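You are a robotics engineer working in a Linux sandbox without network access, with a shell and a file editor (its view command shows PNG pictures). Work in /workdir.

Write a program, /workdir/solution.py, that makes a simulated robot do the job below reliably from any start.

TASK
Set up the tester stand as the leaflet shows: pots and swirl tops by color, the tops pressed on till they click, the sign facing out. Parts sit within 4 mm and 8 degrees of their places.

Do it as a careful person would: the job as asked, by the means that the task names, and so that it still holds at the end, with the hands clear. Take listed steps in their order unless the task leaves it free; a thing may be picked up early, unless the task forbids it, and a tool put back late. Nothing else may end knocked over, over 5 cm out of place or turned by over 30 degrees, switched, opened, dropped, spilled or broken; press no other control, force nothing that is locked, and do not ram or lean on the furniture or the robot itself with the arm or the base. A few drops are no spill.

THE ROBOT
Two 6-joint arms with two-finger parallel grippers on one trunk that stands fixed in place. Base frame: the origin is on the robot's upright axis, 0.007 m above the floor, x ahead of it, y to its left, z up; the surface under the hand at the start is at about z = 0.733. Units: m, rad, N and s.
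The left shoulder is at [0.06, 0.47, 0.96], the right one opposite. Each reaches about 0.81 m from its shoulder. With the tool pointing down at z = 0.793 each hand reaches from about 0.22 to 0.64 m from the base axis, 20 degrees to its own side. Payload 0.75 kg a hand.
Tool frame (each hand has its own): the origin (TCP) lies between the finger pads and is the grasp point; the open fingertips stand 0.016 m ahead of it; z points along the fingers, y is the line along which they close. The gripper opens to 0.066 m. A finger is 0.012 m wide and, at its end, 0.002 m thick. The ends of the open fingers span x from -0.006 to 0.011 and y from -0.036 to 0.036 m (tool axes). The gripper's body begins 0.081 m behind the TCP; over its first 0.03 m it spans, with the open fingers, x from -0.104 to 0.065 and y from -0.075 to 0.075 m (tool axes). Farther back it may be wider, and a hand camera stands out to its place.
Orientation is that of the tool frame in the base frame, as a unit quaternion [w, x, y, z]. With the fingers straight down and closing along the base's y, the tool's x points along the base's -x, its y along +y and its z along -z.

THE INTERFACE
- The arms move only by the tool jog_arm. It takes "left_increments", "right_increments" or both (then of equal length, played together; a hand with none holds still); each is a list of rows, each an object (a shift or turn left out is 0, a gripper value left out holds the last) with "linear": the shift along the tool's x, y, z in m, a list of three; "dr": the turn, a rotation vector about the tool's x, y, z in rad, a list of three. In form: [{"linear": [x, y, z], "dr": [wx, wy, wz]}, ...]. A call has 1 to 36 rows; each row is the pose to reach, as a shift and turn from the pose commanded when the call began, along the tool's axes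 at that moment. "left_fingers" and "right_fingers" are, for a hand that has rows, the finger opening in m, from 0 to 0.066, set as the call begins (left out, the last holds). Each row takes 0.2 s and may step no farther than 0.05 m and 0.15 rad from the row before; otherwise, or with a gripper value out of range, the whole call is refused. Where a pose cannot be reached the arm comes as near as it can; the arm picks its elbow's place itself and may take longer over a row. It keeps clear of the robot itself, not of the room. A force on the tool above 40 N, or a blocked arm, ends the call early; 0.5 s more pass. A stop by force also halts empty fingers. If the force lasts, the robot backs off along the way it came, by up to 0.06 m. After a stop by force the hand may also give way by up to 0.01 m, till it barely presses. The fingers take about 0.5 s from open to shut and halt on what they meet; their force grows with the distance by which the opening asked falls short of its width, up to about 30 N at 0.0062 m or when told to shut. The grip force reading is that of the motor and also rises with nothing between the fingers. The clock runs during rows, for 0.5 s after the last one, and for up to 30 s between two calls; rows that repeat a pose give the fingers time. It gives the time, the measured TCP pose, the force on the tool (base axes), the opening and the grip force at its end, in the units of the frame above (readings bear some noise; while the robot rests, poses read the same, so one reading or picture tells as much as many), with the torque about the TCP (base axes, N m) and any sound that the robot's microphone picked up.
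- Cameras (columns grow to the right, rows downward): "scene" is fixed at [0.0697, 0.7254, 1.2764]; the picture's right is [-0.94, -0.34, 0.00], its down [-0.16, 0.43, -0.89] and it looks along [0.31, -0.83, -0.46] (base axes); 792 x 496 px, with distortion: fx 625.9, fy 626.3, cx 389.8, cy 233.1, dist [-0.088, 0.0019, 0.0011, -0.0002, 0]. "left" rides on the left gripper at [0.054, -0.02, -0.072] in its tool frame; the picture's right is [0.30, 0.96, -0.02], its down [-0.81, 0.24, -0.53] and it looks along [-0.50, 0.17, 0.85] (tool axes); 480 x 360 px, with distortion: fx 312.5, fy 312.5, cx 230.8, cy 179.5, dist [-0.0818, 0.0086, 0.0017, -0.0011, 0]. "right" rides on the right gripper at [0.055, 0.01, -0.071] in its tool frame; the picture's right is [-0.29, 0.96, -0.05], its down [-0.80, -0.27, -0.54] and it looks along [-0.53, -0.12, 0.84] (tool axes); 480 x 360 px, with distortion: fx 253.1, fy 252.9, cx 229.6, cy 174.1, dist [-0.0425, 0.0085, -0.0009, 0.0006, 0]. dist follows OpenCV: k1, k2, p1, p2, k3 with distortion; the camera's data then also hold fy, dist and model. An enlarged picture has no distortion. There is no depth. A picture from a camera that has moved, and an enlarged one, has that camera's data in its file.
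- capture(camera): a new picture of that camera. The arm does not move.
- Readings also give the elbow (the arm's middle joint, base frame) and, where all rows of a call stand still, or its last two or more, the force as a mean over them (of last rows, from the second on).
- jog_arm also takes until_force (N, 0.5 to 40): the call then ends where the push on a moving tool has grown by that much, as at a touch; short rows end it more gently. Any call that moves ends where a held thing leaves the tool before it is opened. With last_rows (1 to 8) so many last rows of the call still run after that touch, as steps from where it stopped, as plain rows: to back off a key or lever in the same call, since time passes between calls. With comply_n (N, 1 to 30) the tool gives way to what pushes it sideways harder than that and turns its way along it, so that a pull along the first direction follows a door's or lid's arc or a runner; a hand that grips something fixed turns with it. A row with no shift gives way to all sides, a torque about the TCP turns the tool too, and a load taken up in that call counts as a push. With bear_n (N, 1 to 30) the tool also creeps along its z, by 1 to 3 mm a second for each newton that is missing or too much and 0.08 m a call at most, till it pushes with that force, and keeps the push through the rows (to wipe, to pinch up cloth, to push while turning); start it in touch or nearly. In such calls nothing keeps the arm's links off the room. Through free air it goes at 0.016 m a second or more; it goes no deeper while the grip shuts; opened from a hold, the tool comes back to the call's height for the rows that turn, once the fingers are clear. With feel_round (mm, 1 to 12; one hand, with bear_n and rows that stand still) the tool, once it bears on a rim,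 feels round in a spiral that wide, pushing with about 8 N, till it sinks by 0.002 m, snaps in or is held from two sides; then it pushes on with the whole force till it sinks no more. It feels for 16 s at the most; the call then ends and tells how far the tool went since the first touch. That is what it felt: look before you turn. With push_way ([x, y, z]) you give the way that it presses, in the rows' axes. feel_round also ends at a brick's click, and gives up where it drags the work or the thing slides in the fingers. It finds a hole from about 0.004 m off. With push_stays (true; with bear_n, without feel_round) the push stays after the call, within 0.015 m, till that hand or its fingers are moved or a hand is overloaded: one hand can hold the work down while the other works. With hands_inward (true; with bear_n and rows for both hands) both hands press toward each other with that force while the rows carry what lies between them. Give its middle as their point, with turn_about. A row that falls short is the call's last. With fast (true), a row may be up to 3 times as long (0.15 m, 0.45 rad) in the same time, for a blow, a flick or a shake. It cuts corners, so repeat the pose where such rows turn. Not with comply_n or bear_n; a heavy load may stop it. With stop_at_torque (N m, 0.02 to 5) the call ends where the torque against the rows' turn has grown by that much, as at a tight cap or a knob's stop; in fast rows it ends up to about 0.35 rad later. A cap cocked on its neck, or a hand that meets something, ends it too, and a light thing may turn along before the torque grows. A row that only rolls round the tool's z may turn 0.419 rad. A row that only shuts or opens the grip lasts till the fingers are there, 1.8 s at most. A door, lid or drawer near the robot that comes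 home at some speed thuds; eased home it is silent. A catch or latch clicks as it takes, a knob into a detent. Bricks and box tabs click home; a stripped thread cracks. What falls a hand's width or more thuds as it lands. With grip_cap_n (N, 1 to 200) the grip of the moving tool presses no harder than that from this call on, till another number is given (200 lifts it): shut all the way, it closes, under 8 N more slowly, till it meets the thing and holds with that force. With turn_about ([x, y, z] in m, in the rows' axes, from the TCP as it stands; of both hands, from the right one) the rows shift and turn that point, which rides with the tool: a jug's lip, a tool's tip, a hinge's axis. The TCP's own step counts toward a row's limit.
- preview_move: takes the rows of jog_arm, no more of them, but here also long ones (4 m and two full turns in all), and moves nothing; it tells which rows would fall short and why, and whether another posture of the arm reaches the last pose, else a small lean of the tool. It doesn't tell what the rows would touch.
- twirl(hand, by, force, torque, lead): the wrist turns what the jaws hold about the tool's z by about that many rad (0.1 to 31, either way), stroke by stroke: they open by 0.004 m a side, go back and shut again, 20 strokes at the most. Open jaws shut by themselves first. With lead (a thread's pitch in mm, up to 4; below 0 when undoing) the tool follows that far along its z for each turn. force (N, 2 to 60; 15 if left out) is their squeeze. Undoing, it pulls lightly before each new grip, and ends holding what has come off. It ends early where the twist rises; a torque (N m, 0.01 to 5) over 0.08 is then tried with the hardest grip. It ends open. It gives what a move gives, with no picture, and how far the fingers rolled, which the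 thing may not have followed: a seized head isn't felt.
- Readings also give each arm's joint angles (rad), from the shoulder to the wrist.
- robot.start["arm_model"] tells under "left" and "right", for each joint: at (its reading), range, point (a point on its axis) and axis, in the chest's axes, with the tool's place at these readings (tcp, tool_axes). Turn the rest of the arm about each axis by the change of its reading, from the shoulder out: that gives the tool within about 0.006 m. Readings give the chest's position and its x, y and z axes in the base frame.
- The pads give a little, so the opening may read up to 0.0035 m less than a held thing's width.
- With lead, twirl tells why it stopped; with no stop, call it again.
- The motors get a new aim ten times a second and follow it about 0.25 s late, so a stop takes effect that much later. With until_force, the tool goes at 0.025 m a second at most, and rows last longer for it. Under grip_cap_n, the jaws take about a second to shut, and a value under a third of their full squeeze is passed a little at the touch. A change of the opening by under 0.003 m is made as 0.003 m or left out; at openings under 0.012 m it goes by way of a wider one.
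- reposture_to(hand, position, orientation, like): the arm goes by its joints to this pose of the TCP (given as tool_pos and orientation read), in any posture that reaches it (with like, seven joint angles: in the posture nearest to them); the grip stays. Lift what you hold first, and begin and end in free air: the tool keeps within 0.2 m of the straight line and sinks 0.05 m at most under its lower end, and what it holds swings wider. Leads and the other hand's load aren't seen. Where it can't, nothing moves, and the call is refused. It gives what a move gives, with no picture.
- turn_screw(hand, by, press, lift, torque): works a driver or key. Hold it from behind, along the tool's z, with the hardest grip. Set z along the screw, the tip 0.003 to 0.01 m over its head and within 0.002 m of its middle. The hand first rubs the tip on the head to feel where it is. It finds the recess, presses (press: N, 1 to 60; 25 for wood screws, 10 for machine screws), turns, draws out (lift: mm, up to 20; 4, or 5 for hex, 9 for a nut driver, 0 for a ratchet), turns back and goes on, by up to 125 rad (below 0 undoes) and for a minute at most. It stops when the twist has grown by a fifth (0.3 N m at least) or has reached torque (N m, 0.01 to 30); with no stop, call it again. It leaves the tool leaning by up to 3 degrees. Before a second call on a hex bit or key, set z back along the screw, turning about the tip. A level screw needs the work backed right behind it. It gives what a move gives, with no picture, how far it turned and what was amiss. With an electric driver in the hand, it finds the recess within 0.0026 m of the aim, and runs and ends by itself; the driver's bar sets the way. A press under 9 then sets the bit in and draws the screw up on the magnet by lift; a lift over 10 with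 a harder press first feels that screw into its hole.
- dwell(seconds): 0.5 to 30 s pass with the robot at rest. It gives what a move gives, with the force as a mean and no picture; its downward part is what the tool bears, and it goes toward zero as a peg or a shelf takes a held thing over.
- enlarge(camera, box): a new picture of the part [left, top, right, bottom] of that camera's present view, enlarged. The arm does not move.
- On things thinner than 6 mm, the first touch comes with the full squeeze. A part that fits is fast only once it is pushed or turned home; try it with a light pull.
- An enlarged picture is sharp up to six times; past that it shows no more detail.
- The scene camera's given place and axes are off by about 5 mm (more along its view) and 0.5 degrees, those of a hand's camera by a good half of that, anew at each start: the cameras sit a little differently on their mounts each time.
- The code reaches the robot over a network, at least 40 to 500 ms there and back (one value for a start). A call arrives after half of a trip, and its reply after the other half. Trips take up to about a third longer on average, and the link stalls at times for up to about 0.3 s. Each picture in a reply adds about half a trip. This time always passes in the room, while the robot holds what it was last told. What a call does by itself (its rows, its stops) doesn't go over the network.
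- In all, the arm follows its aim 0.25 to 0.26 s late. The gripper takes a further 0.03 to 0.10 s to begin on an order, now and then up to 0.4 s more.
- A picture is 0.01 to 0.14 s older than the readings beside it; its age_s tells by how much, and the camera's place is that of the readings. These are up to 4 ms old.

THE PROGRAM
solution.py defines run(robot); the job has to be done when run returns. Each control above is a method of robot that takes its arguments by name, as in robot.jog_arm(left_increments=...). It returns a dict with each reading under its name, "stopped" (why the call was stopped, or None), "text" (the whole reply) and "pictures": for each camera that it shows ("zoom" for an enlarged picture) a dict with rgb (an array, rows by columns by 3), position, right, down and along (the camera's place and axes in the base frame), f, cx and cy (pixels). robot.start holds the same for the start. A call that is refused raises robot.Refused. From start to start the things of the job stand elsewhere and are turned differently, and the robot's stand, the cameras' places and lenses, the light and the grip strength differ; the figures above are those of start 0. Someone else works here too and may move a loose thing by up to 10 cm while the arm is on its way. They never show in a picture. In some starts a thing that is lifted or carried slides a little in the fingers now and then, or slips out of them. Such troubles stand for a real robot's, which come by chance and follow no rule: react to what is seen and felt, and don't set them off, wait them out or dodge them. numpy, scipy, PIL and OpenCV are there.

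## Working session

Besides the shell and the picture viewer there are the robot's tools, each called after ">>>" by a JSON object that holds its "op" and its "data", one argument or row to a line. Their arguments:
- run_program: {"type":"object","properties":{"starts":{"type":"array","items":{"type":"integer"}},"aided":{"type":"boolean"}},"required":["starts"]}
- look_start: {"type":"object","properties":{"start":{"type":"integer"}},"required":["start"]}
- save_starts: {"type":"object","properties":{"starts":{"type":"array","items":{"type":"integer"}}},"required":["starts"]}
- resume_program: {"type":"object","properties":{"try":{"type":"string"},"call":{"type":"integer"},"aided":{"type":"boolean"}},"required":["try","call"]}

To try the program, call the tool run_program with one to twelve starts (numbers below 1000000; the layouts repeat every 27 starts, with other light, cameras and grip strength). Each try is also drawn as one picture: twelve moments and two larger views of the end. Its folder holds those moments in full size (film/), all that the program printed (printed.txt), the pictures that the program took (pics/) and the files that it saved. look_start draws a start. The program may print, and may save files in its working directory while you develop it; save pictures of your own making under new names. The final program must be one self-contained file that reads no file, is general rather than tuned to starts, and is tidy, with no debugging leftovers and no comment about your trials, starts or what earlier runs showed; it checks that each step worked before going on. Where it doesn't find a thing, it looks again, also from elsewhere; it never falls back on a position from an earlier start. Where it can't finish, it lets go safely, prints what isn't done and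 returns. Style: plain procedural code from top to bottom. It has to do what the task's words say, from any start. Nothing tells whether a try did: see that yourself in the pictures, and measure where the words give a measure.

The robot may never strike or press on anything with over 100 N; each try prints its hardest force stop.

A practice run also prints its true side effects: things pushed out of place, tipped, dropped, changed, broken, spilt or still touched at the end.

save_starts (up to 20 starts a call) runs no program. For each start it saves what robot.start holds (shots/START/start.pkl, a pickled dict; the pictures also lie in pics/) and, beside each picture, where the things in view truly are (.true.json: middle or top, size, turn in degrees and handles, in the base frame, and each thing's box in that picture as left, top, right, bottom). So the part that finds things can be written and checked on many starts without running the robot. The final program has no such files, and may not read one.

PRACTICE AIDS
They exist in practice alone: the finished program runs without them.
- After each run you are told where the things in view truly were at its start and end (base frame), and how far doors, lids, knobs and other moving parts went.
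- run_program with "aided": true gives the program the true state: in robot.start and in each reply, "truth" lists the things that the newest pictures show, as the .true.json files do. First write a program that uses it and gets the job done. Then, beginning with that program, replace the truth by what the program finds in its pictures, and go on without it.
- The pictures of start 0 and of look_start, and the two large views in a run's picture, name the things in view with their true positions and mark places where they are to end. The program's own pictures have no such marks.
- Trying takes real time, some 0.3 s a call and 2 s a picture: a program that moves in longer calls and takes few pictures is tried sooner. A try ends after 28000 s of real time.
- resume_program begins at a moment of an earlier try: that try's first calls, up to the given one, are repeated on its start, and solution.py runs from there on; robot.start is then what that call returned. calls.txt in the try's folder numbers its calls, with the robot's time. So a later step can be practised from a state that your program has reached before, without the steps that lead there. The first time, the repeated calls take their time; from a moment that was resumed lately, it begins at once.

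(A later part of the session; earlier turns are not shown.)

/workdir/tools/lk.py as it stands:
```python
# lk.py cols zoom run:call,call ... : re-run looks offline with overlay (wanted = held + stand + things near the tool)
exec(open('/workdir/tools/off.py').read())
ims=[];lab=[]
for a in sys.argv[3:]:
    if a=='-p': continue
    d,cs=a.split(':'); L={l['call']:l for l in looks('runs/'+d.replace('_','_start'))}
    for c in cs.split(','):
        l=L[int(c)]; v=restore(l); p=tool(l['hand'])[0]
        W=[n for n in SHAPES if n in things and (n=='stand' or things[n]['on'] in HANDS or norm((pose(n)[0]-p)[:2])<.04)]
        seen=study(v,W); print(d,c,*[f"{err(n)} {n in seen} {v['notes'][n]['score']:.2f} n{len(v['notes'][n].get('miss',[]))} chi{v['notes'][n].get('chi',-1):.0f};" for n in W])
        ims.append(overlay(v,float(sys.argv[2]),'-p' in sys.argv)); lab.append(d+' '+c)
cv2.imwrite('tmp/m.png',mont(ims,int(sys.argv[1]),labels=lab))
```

>>> {"op": "run_program", "data": {
  "starts": [4,12,11,7],
  "aided": true
}}

```text
start 4: the program ran to its end; ended at 188 s after 93 calls; force stops 0; side effects: none; picture: runs/012_start4/film.png
truly, at the start (base frame, m): tester stand middle [0.533, -0.005, 0.77], turned -84.0 degrees; red tester pot middle [0.382, -0.276, 0.761], turned 53.0 degrees; orange tester pot middle [0.491, 0.231, 0.761], turned -104.0 degrees; yellow tester pot middle [0.371, -0.165, 0.761], turned 83.0 degrees; green tester pot middle [0.424, 0.113, 0.761], turned -129.0 degrees; blue tester pot middle [0.521, -0.295, 0.761], turned -90.0 degrees; tester sign middle [0.681, -0.236, 0.805], turned -72.0 degrees; red swirl top middle [0.497, -0.213, 0.766], turned -59.0 degrees; orange swirl top middle [0.629, 0.166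, 0.766], turned 66.0 degrees; yellow swirl top middle [0.616, 0.27, 0.766], turned 101.0 degrees; green swirl top middle [0.565, -0.35, 0.766], turned 20.0 degrees; blue swirl top middle [0.413, 0.185, 0.766], turned -73.0 degrees; shelf divider middle [0.445, -0.457, 0.779], turned -91.0 degrees; glue stick pack middle [0.546, -0.43, 0.793], turned -78.0 degrees; shelf divider middle [0.444, -0.499, 0.779], turned -91.0 degrees; crayon box middle [0.667, -0.406, 0.795], turned -81.0 degrees
truly, at the end (base frame, m): tester stand middle [0.533, -0.005, 0.77], turned -84.0 degrees; red tester pot middle [0.382, -0.276, 0.761], turned 53.0 degrees; orange tester pot middle [0.491, 0.231, 0.761], turned -104.0 degrees; yellow tester pot middle [0.371, -0.165, 0.761], turned 83.0 degrees; green tester pot middle [0.424, 0.113, 0.761], turned -129.0 degrees; blue tester pot middle [0.521, -0.295, 0.761], turned -90.0 degrees; tester sign middle [0.574, -0.002, 0.824], turned -84.0 degrees; red swirl top middle [0.497, -0.213, 0.766], turned -59.0 degrees; orange swirl top middle [0.629, 0.166, 0.766], turned 66.0 degrees; yellow swirl top middle [0.616, 0.27, 0.766], turned 101.0 degrees; green swirl top middle [0.565, -0.35, 0.766], turned 20.0 degrees; blue swirl top middle [0.413, 0.185, 0.766], turned -73.0 degrees; shelf divider middle [0.445, -0.457, 0.779], turned -91.0 degrees; shelf divider middle [0.444, -0.499, 0.779], turned -91.0 degrees; shelf divider middle [0.443, -0.541, 0.779], turned -91.0 degrees; glue stick pack middle [0.546, -0.43, 0.793], turned -78.0 degrees

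start 12: the program ran to its end; ended at 538 s after 261 calls; force stops 4, the hardest at 49 N; side effects: none; picture: runs/012_start12/film.png
truly, at the start (base frame, m): tester stand middle [0.447, 0.029, 0.754], turned 35.0 degrees; red tester pot middle [0.575, -0.288, 0.744], turned -172.0 degrees; orange tester pot middle [0.397, 0.205, 0.744], turned 120.0 degrees; yellow tester pot middle [0.497, -0.38, 0.744], turned 44.0 degrees; green tester pot middle [0.648, 0.107, 0.744], turned 16.0 degrees; blue tester pot middle [0.295, -0.2, 0.744], turned -14.0 degrees; tester sign middle [0.73, -0.256, 0.79], turned -75.0 degrees; red swirl top middle [0.501, 0.223, 0.75], turned 108.0 degrees; orange swirl top middle [0.462, -0.327, 0.75], turned 145.0 degrees; yellow swirl top middle [0.239, 0.174, 0.75], turned -140.0 degrees; green swirl top middle [0.313, 0.155, 0.75], turned -23.0 degrees; blue swirl top middle [0.5, -0.233, 0.75], turned -91.0 degrees; shelf divider middle [0.568, -0.508, 0.762], turned -75.0 degrees; glue stick pack middle [0.657, -0.447, 0.774], turned -109.0 degrees; shelf divider middle [0.572, -0.54, 0.762], turned -74.0 degrees; shelf divider middle [0.597, -0.569, 0.762], turned -66.0 degrees
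truly, at the end (base frame, m): tester stand middle [0.447, 0.029, 0.754], turned 35.0 degrees; red tester pot middle [0.575, -0.288, 0.744], turned -172.0 degrees; orange tester pot middle [0.397, 0.205, 0.744], turned 120.0 degrees; yellow tester pot middle [0.497, -0.38, 0.744], turned 44.0 degrees; green tester pot middle [0.648, 0.107, 0.744], turned 16.0 degrees; blue tester pot middle [0.295, -0.2, 0.744], turned -14.0 degrees; tester sign middle [0.421, 0.065, 0.81], turned 35.0 degrees; red swirl top middle [0.501, 0.223, 0.75], turned 108.0 degrees; orange swirl top middle [0.462, -0.327, 0.75], turned 145.0 degrees; yellow swirl top middle [0.239, 0.174, 0.75], turned -140.0 degrees; green swirl top middle [0.313, 0.155, 0.75], turned -23.0 degrees; blue swirl top middle [0.5, -0.233, 0.75], turned -91.0 degrees; shelf divider middle [0.568, -0.508, 0.762], turned -75.0 degrees; shelf divider middle [0.572, -0.54, 0.762], turned -74.0 degrees; shelf divider middle [0.597, -0.569, 0.762], turned -66.0 degrees; glue stick pack middle [0.657, -0.447, 0.774], turned -109.0 degrees
sign: the right arm was stopped: stopped in row 7 (right hand): the force on the tool passed its limit at 49 N (the readings are from after the stop); the commanded pose is now the measured one
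sign: the right arm was stopped: stopped in row 3 (right hand): the force on the tool passed its limit at 49 N (the readings are from after the stop); the commanded pose is now the measured one
sign: the right arm was stopped: stopped in row 3 (right hand): the force on the tool passed its limit at 49 N (the readings are from after the stop); the commanded pose is now the measured one
sign: the right arm was stopped: stopped in row 4 (right hand): the force on the tool passed its limit at 45 N (the readings are from after the stop); the commanded pose is now the measured one
sign: the sign is not where it was
sign: the sign is nowhere to be seen
sign: the sign is nowhere to be seen
sign: the sign is nowhere to be seen
sign: the sign is nowhere to be seen
sign: the sign is nowhere to be seen

start 11: the program ran to its end; ended at 621 s after 289 calls; force stops 2, the hardest at 62 N; side effects: none; picture: runs/012_start11/film.png
truly, at the start (base frame, m): tester stand middle [0.465, 0.084, 0.758], turned 136.0 degrees; red tester pot middle [0.554, -0.308, 0.748], turned 21.0 degrees; orange tester pot middle [0.446, -0.135, 0.748], turned 0.0 degrees; yellow tester pot middle [0.627, 0.338, 0.748], turned -78.0 degrees; green tester pot middle [0.544, 0.23, 0.748], turned -60.0 degrees; blue tester pot middle [0.521, 0.354, 0.748], turned 39.0 degrees; tester sign middle [0.671, -0.273, 0.797], turned -97.0 degrees; red swirl top middle [0.538, -0.189, 0.754], turned 100.0 degrees; orange swirl top middle [0.304, -0.156, 0.754], turned 95.0 degrees; yellow swirl top middle [0.56, 0.302, 0.754], turned -106.0 degrees; green swirl top middle [0.602, -0.229, 0.754], turned -146.0 degrees; blue swirl top middle [0.708, 0.41, 0.754], turned -88.0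 degrees; shelf divider middle [0.427, -0.444, 0.766], turned -97.0 degrees
truly, at the end (base frame, m): tester stand middle [0.465, 0.084, 0.758], turned 136.0 degrees; red tester pot middle [0.554, -0.308, 0.748], turned 21.0 degrees; orange tester pot middle [0.446, -0.135, 0.748], turned 0.0 degrees; yellow tester pot middle [0.627, 0.338, 0.748], turned -78.0 degrees; green tester pot middle [0.544, 0.23, 0.748], turned -60.0 degrees; blue tester pot middle [0.521, 0.354, 0.748], turned 39.0 degrees; tester sign middle [0.434, 0.05, 0.819], turned 137.0 degrees; red swirl top middle [0.538, -0.189, 0.754], turned 100.0 degrees; orange swirl top middle [0.304, -0.156, 0.754], turned 95.0 degrees; yellow swirl top middle [0.56, 0.302, 0.754], turned -106.0 degrees; green swirl top middle [0.602, -0.229, 0.754], turned -146.0 degrees; blue swirl top middle [0.708, 0.41, 0.754], turned -88.0 degrees; shelf divider middle [0.427, -0.444, 0.766], turned -97.0 degrees; shelf divider middle [0.421, -0.487, 0.766], turned -97.0 degrees; shelf divider middle [0.415, -0.53, 0.766], turned -97.0 degrees; glue stick pack middle [0.548, -0.449, 0.781], turned -95.0 degrees
sign: the sign is not where it was
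sign: the right arm was stopped: stopped in row 9 (right hand): the force on the tool passed its limit at 40 N (the readings are from after the stop); the commanded pose is now the measured one
sign: the right arm was stopped: stopped in row 3 (right hand): the force on the tool passed its limit at 62 N (the readings are from after the stop); the commanded pose is now the measured one
sign: the sign is not where it was
sign: the sign is not where it was
sign: the sign is nowhere to be seen
sign: the sign is not where it was
sign: the sign is not where it was
sign: the sign is nowhere to be seen
sign: the sign is not where it was

start 7: the program ran to its end; ended at 356 s after 183 calls; force stops 2, the hardest at 49 N; side effects: none; picture: runs/012_start7/film.png
truly, at the start (base frame, m): tester stand middle [0.507, -0.071, 0.769], turned 7.0 degrees; red tester pot middle [0.572, 0.084, 0.759], turned -123.0 degrees; orange tester pot middle [0.353, 0.175, 0.759], turned 134.0 degrees; yellow tester pot middle [0.64, 0.326, 0.759], turned 115.0 degrees; green tester pot middle [0.445, -0.293, 0.759], turned 50.0 degrees; blue tester pot middle [0.489, -0.409, 0.759], turned -96.0 degrees; tester sign middle [0.739, -0.336, 0.805], turned -82.0 degrees; red swirl top middle [0.347, 0.062, 0.765], turned 83.0 degrees; orange swirl top middle [0.657, -0.24, 0.765], turned -162.0 degrees; yellow swirl top middle [0.556, -0.211, 0.765], turned 49.0 degrees; green swirl top middle [0.5, -0.279, 0.765], turned 74.0 degrees; blue swirl top middle [0.438, 0.02, 0.765], turned 11.0 degrees; glue stick pack middle [0.623, -0.51, 0.793], turned -83.0 degrees
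truly, at the end (base frame, m): tester stand middle [0.507, -0.071, 0.769], turned 7.0 degrees; red tester pot middle [0.572, 0.084, 0.759], turned -123.0 degrees; orange tester pot middle [0.353, 0.175, 0.759], turned 134.0 degrees; yellow tester pot middle [0.64, 0.326, 0.759], turned 115.0 degrees; green tester pot middle [0.445, -0.293, 0.759], turned 50.0 degrees; blue tester pot middle [0.489, -0.409, 0.759], turned -96.0 degrees; tester sign middle [0.501, -0.027, 0.824], turned 7.0 degrees; red swirl top middle [0.347, 0.062, 0.765], turned 83.0 degrees; orange swirl top middle [0.657, -0.24, 0.765], turned -162.0 degrees; yellow swirl top middle [0.556, -0.211, 0.765], turned 49.0 degrees; green swirl top middle [0.5, -0.279, 0.765], turned 74.0 degrees; blue swirl top middle [0.438, 0.02, 0.765], turned 11.0 degrees; shelf divider middle [0.551, -0.571, 0.776], turned -82.0 degrees; shelf divider middle [0.556, -0.61, 0.776], turned -82.0 degrees; glue stick pack middle [0.623, -0.51, 0.793], turned -83.0 degrees; shelf divider middle [0.568, -0.659, 0.776], turned -83.0 degrees
sign: the right arm was stopped: stopped in row 7 (right hand): the force on the tool passed its limit at 45 N (the readings are from after the stop); the commanded pose is now the measured one
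sign: the right arm was stopped: stopped in row 3 (right hand): the force on the tool passed its limit at 49 N (the readings are from after the stop); the commanded pose is now the measured one
sign: the right arm was stopped: stopped in row 5 (right hand): the held thing left the tool; the commanded pose is now the measured one
sign: the sign is not where it was
sign: the sign is not where it was
sign: the sign is nowhere to be seen
sign: the sign is not where it was
sign: the sign is not where it was
sign: the sign is nowhere to be seen
sign: the sign is not where it was
```

```bash
cd /workdir && for s in 4 11 7; do echo == $s; sed -n '/stock/,$p' runs/012_start$s/out.txt | grep -v EVENT | cut -c1-170 | head -52; done
```

```text
== 4
[47 #28] stock [0.748] [0.965] stand err[5.2, 5.7, -0.5] tilt 0.0/0 yaw0.9 sign err[8.0, 7.7, -0.4] tilt 0.5/0 yaw1.0 []
[47 #28] plan sign 32 [('right', 42, 18, 0), ('left', -42, -50, 0)] take 6.1 rest 9.8
[69 #30] look sign err[8.5, 7.8, -0.5] tilt 0.4/0 yaw0.9 True 0.93 chi1;
[72 #32] look sign err[8.6, 7.9, -0.6] tilt 0.3/0 yaw0.7 True 0.93 chi2;
[83 #38] servo ok 5 [-0.3  0.2  1.4] turn [ 0.1 -0.3  0. ] F [ 4.3  1.2 -1.2]
[85 #40] servo ok 2 [-0.3  0.6  0.9] turn [ 0.4 -1.  -0. ] F [0.6 0.3 1.7]
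[100 #46] look sign err[6.1, 3.1, -0.7] tilt 31.9/32 yaw1.3 True 0.88 chi6;
[103 #48] look sign err[6.2, 3.0, -0.9] tilt 31.9/32 yaw1.2 True 0.93 chi1;
[121 #55] servo ok 4 [0.5 1.4 2. ] turn [-0.5 -0.1 -0.1] F [ 2.4 -2.5 -0.6]
[123 #57] servo ok 2 [-0.2 -0.5  1. ] turn [-1.6 -0.7 -0.3] F [-0.3  0.   0.4]
[142 #65] look sign err[4.8, 5.0, -1.1] tilt 55.5/56 yaw0.9 True 0.90 chi3;
[145 #67] look sign err[4.9, 5.0, -1.2] tilt 55.6/56 yaw1.1 True 0.91 chi2;
[158 #71] look stand err[5.2, 6.1, -0.0] tilt 0.0/0 yaw0.9 True 0.95 chi1;
[158 #71] other ['sign', 'stand', 'green pot', 'orange top'] sign err[6.6, 7.8, -0.8] tilt 1.1/1 yaw0.5
[168 #81] servo ok 9 [-0.5 -0.2  1. ] turn [-0.1 -0.1 -0. ] F [ 4.1 -2.5 -0.8]
[168 #82] sign err[6.3, 8.0, -1.2] tilt 0.2/0 yaw0.9 stand err[5.5, 6.0, -0.1] tilt 0.0/0 yaw0.9
[171 #85] servo ok 3 [-0.7 -0.4  0.2] turn [-0.3 -0.2  0.1] F [ 1.3 -0.3  2.1]
[171 #86] sign err[6.5, 8.2, -0.8] tilt 0.3/0 yaw0.8 stand err[5.5, 6.0, -0.1] tilt 0.0/0 yaw0.9
[183 #92] look stand err[5.5, 6.0, -0.1] tilt 0.0/0 yaw0.9 True 0.80 chi2; sign err[6.1, 7.7, 0.4] tilt 0.1/0 yaw0.6 True 0.82 chi1;
== 11
[52 #28] stock [0.732] [1.074] stand err[-8.0, 3.2, -2.7] tilt 0.0/0 yaw0.8 sign err[13.4, -17.7, -3.4] tilt 0.5/0 yaw-3.1 []
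[52 #28] plan sign 24 [('right', -42, 18, 3), ('left', 42, 65, 3)] take 3.4 rest 12.5
[73 #30] look sign err[13.6, -17.6, -3.5] tilt 0.5/0 yaw-3.1 False 0.70 chi-1;
[73 #30] SETBACK sign the sign is not where it was
[80 #34] guesses sign [(0.78, [0.67, -0.27], 1), (0.73, [0.67, -0.28], 1)]
[80 #34] found sign err[1.4, 13.4, -2.3] tilt 0.1/0 yaw-0.5
[80 #34] plan sign 24 [('right', -42, 18, 3), ('left', 42, 65, 3)] take 3.4 rest 12.5
[85 #36] look sign err[-4.2, 3.2, -3.0] tilt 0.2/0 yaw0.7 True 0.80 chi53;
[88 #38] look sign err[1.2, 5.1, -2.4] tilt 0.1/0 yaw3.4 True 0.90 chi37;
[92 #39] servo ok 0 [ 2.4  1.2 -3.8] turn [ 0.5 -1.   0.2] F [-5.6 -2.4 -0.8]
[100 #45] servo ok 6 [ 0.  -0.2 -0.3] turn [-0.  -0.1  0.3] F [ 7.2  2.3 -1.9]
[104 #47] SETBACK sign the right arm was stopped: stopped in row 9 (right hand): the force on the tool passed its limit at 40 N (the readings are from after the stop); th
[108 #50] plan sign 0 [('right', -42, 18, 3), ('left', 42, 65, 3)] take 0.0 rest 12.5
[111 #51] SETBACK sign the right arm was stopped: stopped in row 3 (right hand): the force on the tool passed its limit at 62 N (the readings are from after the stop); th
[115 #54] plan sign 0 [('right', -42, 18, 3), ('left', 42, 65, 3)] take 0.0 rest 12.5
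[124 #57] look sign err[-6.5, 0.7, -3.7] tilt 28.7/29 yaw0.4 True 0.64 chi38;
[127 #59] look sign err[-6.5, 1.0, -3.5] tilt 28.6/29 yaw0.5 True 0.93 chi1;
[146 #63] servo ok 1 [ 2.5 -0.8  4.8] turn [-1.9 -0.9  0.2] F [-1.6  1.9  1.3]
[152 #68] servo ok 5 [-0.9 -0.3 -0.6] turn [-1.1 -0.6  0.4] F [1.3 0.8 1.3]
[179 #77] look sign err[-7.5, 2.3, -2.3] tilt 66.1/66 yaw0.1 True 0.92 chi2;
[182 #79] look sign err[-7.4, 2.2, -2.4] tilt 66.0/66 yaw0.1 True 0.92 chi3;
[201 #84] look stand err[-8.1, 3.4, -2.4] tilt 0.0/0 yaw0.8 True 0.93 chi0;
[201 #84] other ['stand', 'orange pot', 'yellow pot', 'blue pot', 'yellow top', 'blue top'] sign err[-8.4, 0.4, -2.7] tilt 1.2/1 yaw0.5
[211 #93] servo ok 8 [ 0.8 -0.2  0.6] turn [-0.2 -0.1 -0.1] F [-1.5  0.8  0. ]
[211 #94] sign err[-8.4, 0.6, -2.1] tilt 0.2/0 yaw-0.1 stand err[-8.1, 3.3, -2.5] tilt 0.0/0 yaw0.8
[217 #99] servo ok 5 [0.9 0.4 0.6] turn [-0.9 -0.5 -0.1] F [-3.3  2.4  3.9]
[217 #100] sign err[-9.1, 1.4, -3.5] tilt 1.1/1 yaw-0.1 stand err[-8.1, 3.3, -2.5] tilt 0.0/0 yaw0.8
[232 #106] look stand err[-8.1, 3.4, -2.5] tilt 0.0/0 yaw0.8 True 0.81 chi2; sign err[-8.7, 3.7, -2.9] tilt 0.0/0 yaw-0.2 False 0.88 chi-1;
[232 #106] SETBACK sign the sign is not where it was
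[238 #110] guesses sign [(0.85, [0.43, 0.04], 1)]
[286 #135] guesses sign [(0.85, [0.43, 0.04], 1), (0.82, [0.44, -0.05], 1), (0.39, [0.77, 0.1], 1), (0.43, [0.77, 0.1], 1)]
[286 #135] found sign err[1.5, -99.7, -24.2] tilt 0.5/0 yaw0.4
[286 #135] plan sign 0 [('left', 42, 18, 3)] take 0.0 rest 0.5
[300 #138] look sign err[1.5, -99.7, -24.2] tilt 0.5/0 yaw0.4 False 0.00 chi-1;
[300 #138] SETBACK sign the sign is not where it was
[348 #163] guesses sign [(0.77, [0.43, -0.02], 1), (0.37, [0.77, 0.1], 1), (0.4, [0.77, 0.1], 1)]
[348 #163] SETBACK sign the sign is nowhere to be seen
[355 #167] guesses sign []
[405 #193] guesses sign [(0.78, [0.43, -0.03], 1), (0.38, [0.77, 0.1], 1), (0.42, [0.77, 0.1], 1)]
[405 #193] found sign err[1.0, -87.5, -24.2] tilt 0.9/0 yaw4.8
[405 #193] plan sign 0 [('left', 42, 18, 3)] take 0.0 rest 0.5
[418 #196] look sign err[1.0, -87.5, -24.2] tilt 0.9/0 yaw4.8 False 0.15 chi-1;
[418 #196] SETBACK sign the sign is not where it was
[432 #201] guesses sign []
[482 #227] guesses sign [(0.81, [0.44, -0.05], 1), (0.38, [0.77, 0.1], 1), (0.44, [0.77, 0.1], 1)]
[482 #227] found sign err[0.4, -93.9, -24.2] tilt 0.3/0 yaw0.4
[482 #227] plan sign 0 [('left', 42, 18, 3)] take 0.0 rest 0.5
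[496 #230] look sign err[0.4, -93.9, -24.2] tilt 0.3/0 yaw0.4 False 0.13 chi-1;
[496 #230] SETBACK sign the sign is not where it was
[544 #255] guesses sign [(0.33, [0.76, 0.1], 1), (0.74, [0.43, -0.03], 1), (0.35, [0.77, 0.1], 1), (0.37, [0.77, 0.1], 1)]
[544 #255] SETBACK sign the sign is nowhere to be seen
[551 #259] guesses sign []
== 7
[50 #28] stock [0.747] [0.988] stand err[1.3, 0.4, -0.5] tilt 0.0/0 yaw0.2 sign err[1.9, 0.1, -1.7] tilt 0.4/0 yaw0.6 []
[50 #28] plan sign 32 [('right', 0, -18, 0)] take 7.8 rest 1.6
[70 #30] look sign err[2.1, -0.0, -1.8] tilt 0.3/0 yaw0.5 True 0.88 chi1;
[74 #32] look sign err[2.1, 0.1, -1.7] tilt 0.4/0 yaw0.7 True 0.90 chi15;
[80 #33] servo ok 0 [ 1.   1.7 -2. ] turn [ 0.2 -1.   0.2] F [-1.2 -2.2 -1. ]
[88 #39] servo ok 6 [-0.1  0.4  0. ] turn [ 0.1 -0.9  0.2] F [ 8.9  3.  -0.3]
[92 #41] SETBACK sign the right arm was stopped: stopped in row 7 (right hand): the force on the tool passed its limit at 45 N (the readings are from after the stop); the
[96 #44] plan sign 0 [('right', 0, -18, 0)] take 0.0 rest 1.6
[97 #45] SETBACK sign the right arm was stopped: stopped in row 3 (right hand): the force on the tool passed its limit at 49 N (the readings are from after the stop); the
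[100 #47] SETBACK sign the right arm was stopped: stopped in row 5 (right hand): the held thing left the tool; the commanded pose is now the measured one
[114 #55] guesses sign [(0.83, [0.75, -0.33], 1), (0.84, [0.75, -0.33], 1)]
[114 #55] found sign err[-0.1, 0.5, 0.8] tilt 0.8/4 yaw-1.9
[114 #55] plan sign 40 [('right', 0, -18, 3)] take 9.1 rest 1.9
[118 #57] look sign err[11.3, -1.4, 2.3] tilt 1.5/4 yaw-4.2 True 0.88 chi71;
[121 #59] look sign err[0.3, 1.1, 1.3] tilt 2.0/4 yaw-2.6 True 0.83 chi81;
[126 #60] servo ok 0 [ 2.4  0.7 -2.5] turn [ 0.6 -1.2 -0.1] F [-8.1 -2.3  0.5]
[133 #66] servo ok 6 [ 0.4 -0.1  0.7] turn [ 0.1 -0.5  0. ] F [ 8.4  3.3 -1.3]
[148 #72] look sign err[0.8, -0.5, -1.7] tilt 37.5/37 yaw0.4 True 0.76 chi13;
[151 #74] look sign err[1.0, -0.4, -1.8] tilt 37.5/37 yaw0.4 True 0.93 chi1;
[167 #78] look stand err[1.5, 0.4, -0.9] tilt 0.0/0 yaw0.2 True 0.94 chi1;
[167 #78] other ['stand', 'red pot', 'blue pot', 'blue top'] sign err[2.0, 1.7, -1.7] tilt 1.2/1 yaw-0.1
[182 #91] servo ok 12 [0.8 0.3 0.9] turn [ 0.1 -0.1 -0.2] F [ 2.9  2.5 -0.8]
[182 #92] sign err[1.4, 1.4, -3.1] tilt 0.1/1 yaw0.4 stand err[1.5, 0.5, -0.9] tilt 0.0/0 yaw0.2
[186 #95] servo ok 3 [0.8 1.  1. ] turn [ 0.8 -0.6 -0.2] F [-1.3 -2.8  2.4]
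[186 #96] sign err[1.9, 1.4, -2.0] tilt 1.0/0 yaw0.4 stand err[1.5, 0.5, -0.9] tilt 0.0/0 yaw0.2
[201 #102] look stand err[1.5, 0.5, -0.9] tilt 0.0/0 yaw0.2 True 0.82 chi0; sign err[2.2, -1.4, -0.0] tilt 0.0/3 yaw0.2 False 0.89 chi-1;
[201 #102] SETBACK sign the sign is not where it was
[209 #106] guesses sign [(0.39, [0.75, -0.03], 1), (0.72, [0.51, -0.0], 1)]
[209 #106] found sign err[6.4, 18.2, -19.7] tilt 1.1/3 yaw-10.7
[209 #106] plan sign 8 [('right', -42, -18, 0)] take 0.8 rest 0.8
[214 #108] look sign err[6.4, 18.2, -19.7] tilt 1.1/3 yaw-10.7 False 0.35 chi-1;
[214 #108] SETBACK sign the sign is not where it was
[263 #134] guesses sign [(0.39, [0.77, -0.03], 1), (0.49, [0.74, -0.02], 1), (0.6, [0.51, -0.02], 1), (0.6, [0.53, -0.0], 1), (0.5, [0.54, 0.06], 1)]
[263 #134] SETBACK sign the sign is nowhere to be seen
[273 #140] guesses sign [(0.38, [0.76, -0.03], 1), (0.73, [0.51, -0.01], 1)]
[273 #140] found sign err[5.1, 16.4, -19.7] tilt 0.8/3 yaw-10.3
[273 #140] plan sign 8 [('right', -42, -18, 0)] take 0.7 rest 0.8
[278 #142] look sign err[5.1, 16.4, -19.7] tilt 0.8/3 yaw-10.2 False 0.38 chi-1;
[278 #142] SETBACK sign the sign is not where it was
[284 #146] guesses sign [(0.38, [0.76, -0.03], 1), (0.73, [0.51, -0.01], 1)]
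[284 #146] found sign err[5.5, 16.7, -19.6] tilt 0.8/3 yaw-10.3
[284 #146] plan sign 8 [('right', -42, -18, 0)] take 0.7 rest 0.8
[288 #148] look sign err[5.5, 16.7, -19.6] tilt 0.8/3 yaw-10.3 False 0.38 chi-1;
[288 #148] SETBACK sign the sign is not where it was
[338 #174] guesses sign [(0.38, [0.76, -0.03], 1), (0.6, [0.51, -0.02], 1), (0.62, [0.53, -0.0], 1), (0.49, [0.52, 0.06], 1)]
[338 #174] SETBACK sign the sign is nowhere to be seen
[347 #180] guesses sign [(0.39, [0.76, -0.03], 1), (0.73, [0.51, -0.01], 1)]
[347 #180] found sign err[5.1, 16.0, -19.6] tilt 0.8/3 yaw-10.1
[347 #180] plan sign 8 [('right', -42, -18, 0)] take 0.7 rest 0.8
[352 #182] look sign err[5.1, 16.0, -19.6] tilt 0.8/3 yaw-10.1 False 0.41 chi-1;
[352 #182] SETBACK sign the sign is not where it was
```

```bash
cd /workdir && sed -i "s/if n in things and (n=='stand' or/if n in things and (n in('stand','sign') or/" tools/lk.py && python3 tools/lk.py 3 1.35 012_11:36,38,106 012_7:57,59,102 012_11:57,59 012_4:72 | cut -c1-250
```

```text
012_11 36 stand err[-7.9, 3.3, -2.7] tilt 0.0/0 yaw0.8 False 0.00 n0 chi-1; sign err[-4.2, 3.2, -3.0] tilt 0.2/0 yaw0.7 True 0.80 n38 chi53; green top err[-6.1, 3.1, -3.0] tilt 0.0/0 True 0.88 n76 chi1;
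012_11 38 stand err[-7.9, 3.3, -2.7] tilt 0.0/0 yaw0.8 False 0.00 n0 chi-1; sign err[1.2, 5.1, -2.4] tilt 0.1/0 yaw3.4 True 0.90 n40 chi37; red pot err[-5.1, 2.6, -2.9] tilt 0.0/0 True 0.94 n45 chi0;
012_11 106 stand err[-8.1, 3.4, -2.5] tilt 0.0/0 yaw0.8 True 0.81 n374 chi2; sign err[-8.7, 3.7, -2.9] tilt 0.0/0 yaw-0.2 False 0.88 n0 chi-1;
012_7 57 stand err[1.3, 0.4, -0.5] tilt 0.0/0 yaw0.2 False 0.00 n0 chi-1; sign err[11.3, -1.4, 2.3] tilt 1.5/4 yaw-4.2 True 0.88 n45 chi71;
012_7 59 stand err[1.3, 0.4, -0.5] tilt 0.0/0 yaw0.2 False 0.00 n0 chi-1; sign err[0.3, 1.1, 1.3] tilt 2.0/4 yaw-2.6 True 0.83 n45 chi81;
012_7 102 stand err[1.5, 0.5, -0.9] tilt 0.0/0 yaw0.2 True 0.82 n359 chi0; sign err[2.2, -1.4, -0.0] tilt 0.0/3 yaw0.2 False 0.89 n0 chi-1;
012_11 57 stand err[-8.0, 3.3, -2.4] tilt 0.0/0 yaw0.8 False 0.96 n0 chi-1; sign err[-6.5, 0.7, -3.7] tilt 28.7/29 yaw0.4 True 0.64 n54 chi38;
012_11 59 stand err[-8.0, 3.3, -2.5] tilt 0.0/0 yaw0.8 True 0.94 n167 chi0; sign err[-6.5, 1.0, -3.5] tilt 28.6/29 yaw0.5 True 0.93 n49 chi2;
012_4 72 stand err[5.6, 6.0, -0.3] tilt 0.0/0 yaw0.9 True 0.94 n154 chi1; sign err[6.4, 7.7, -0.4] tilt 1.2/1 yaw0.5 False 0.92 n0 chi-1;
```

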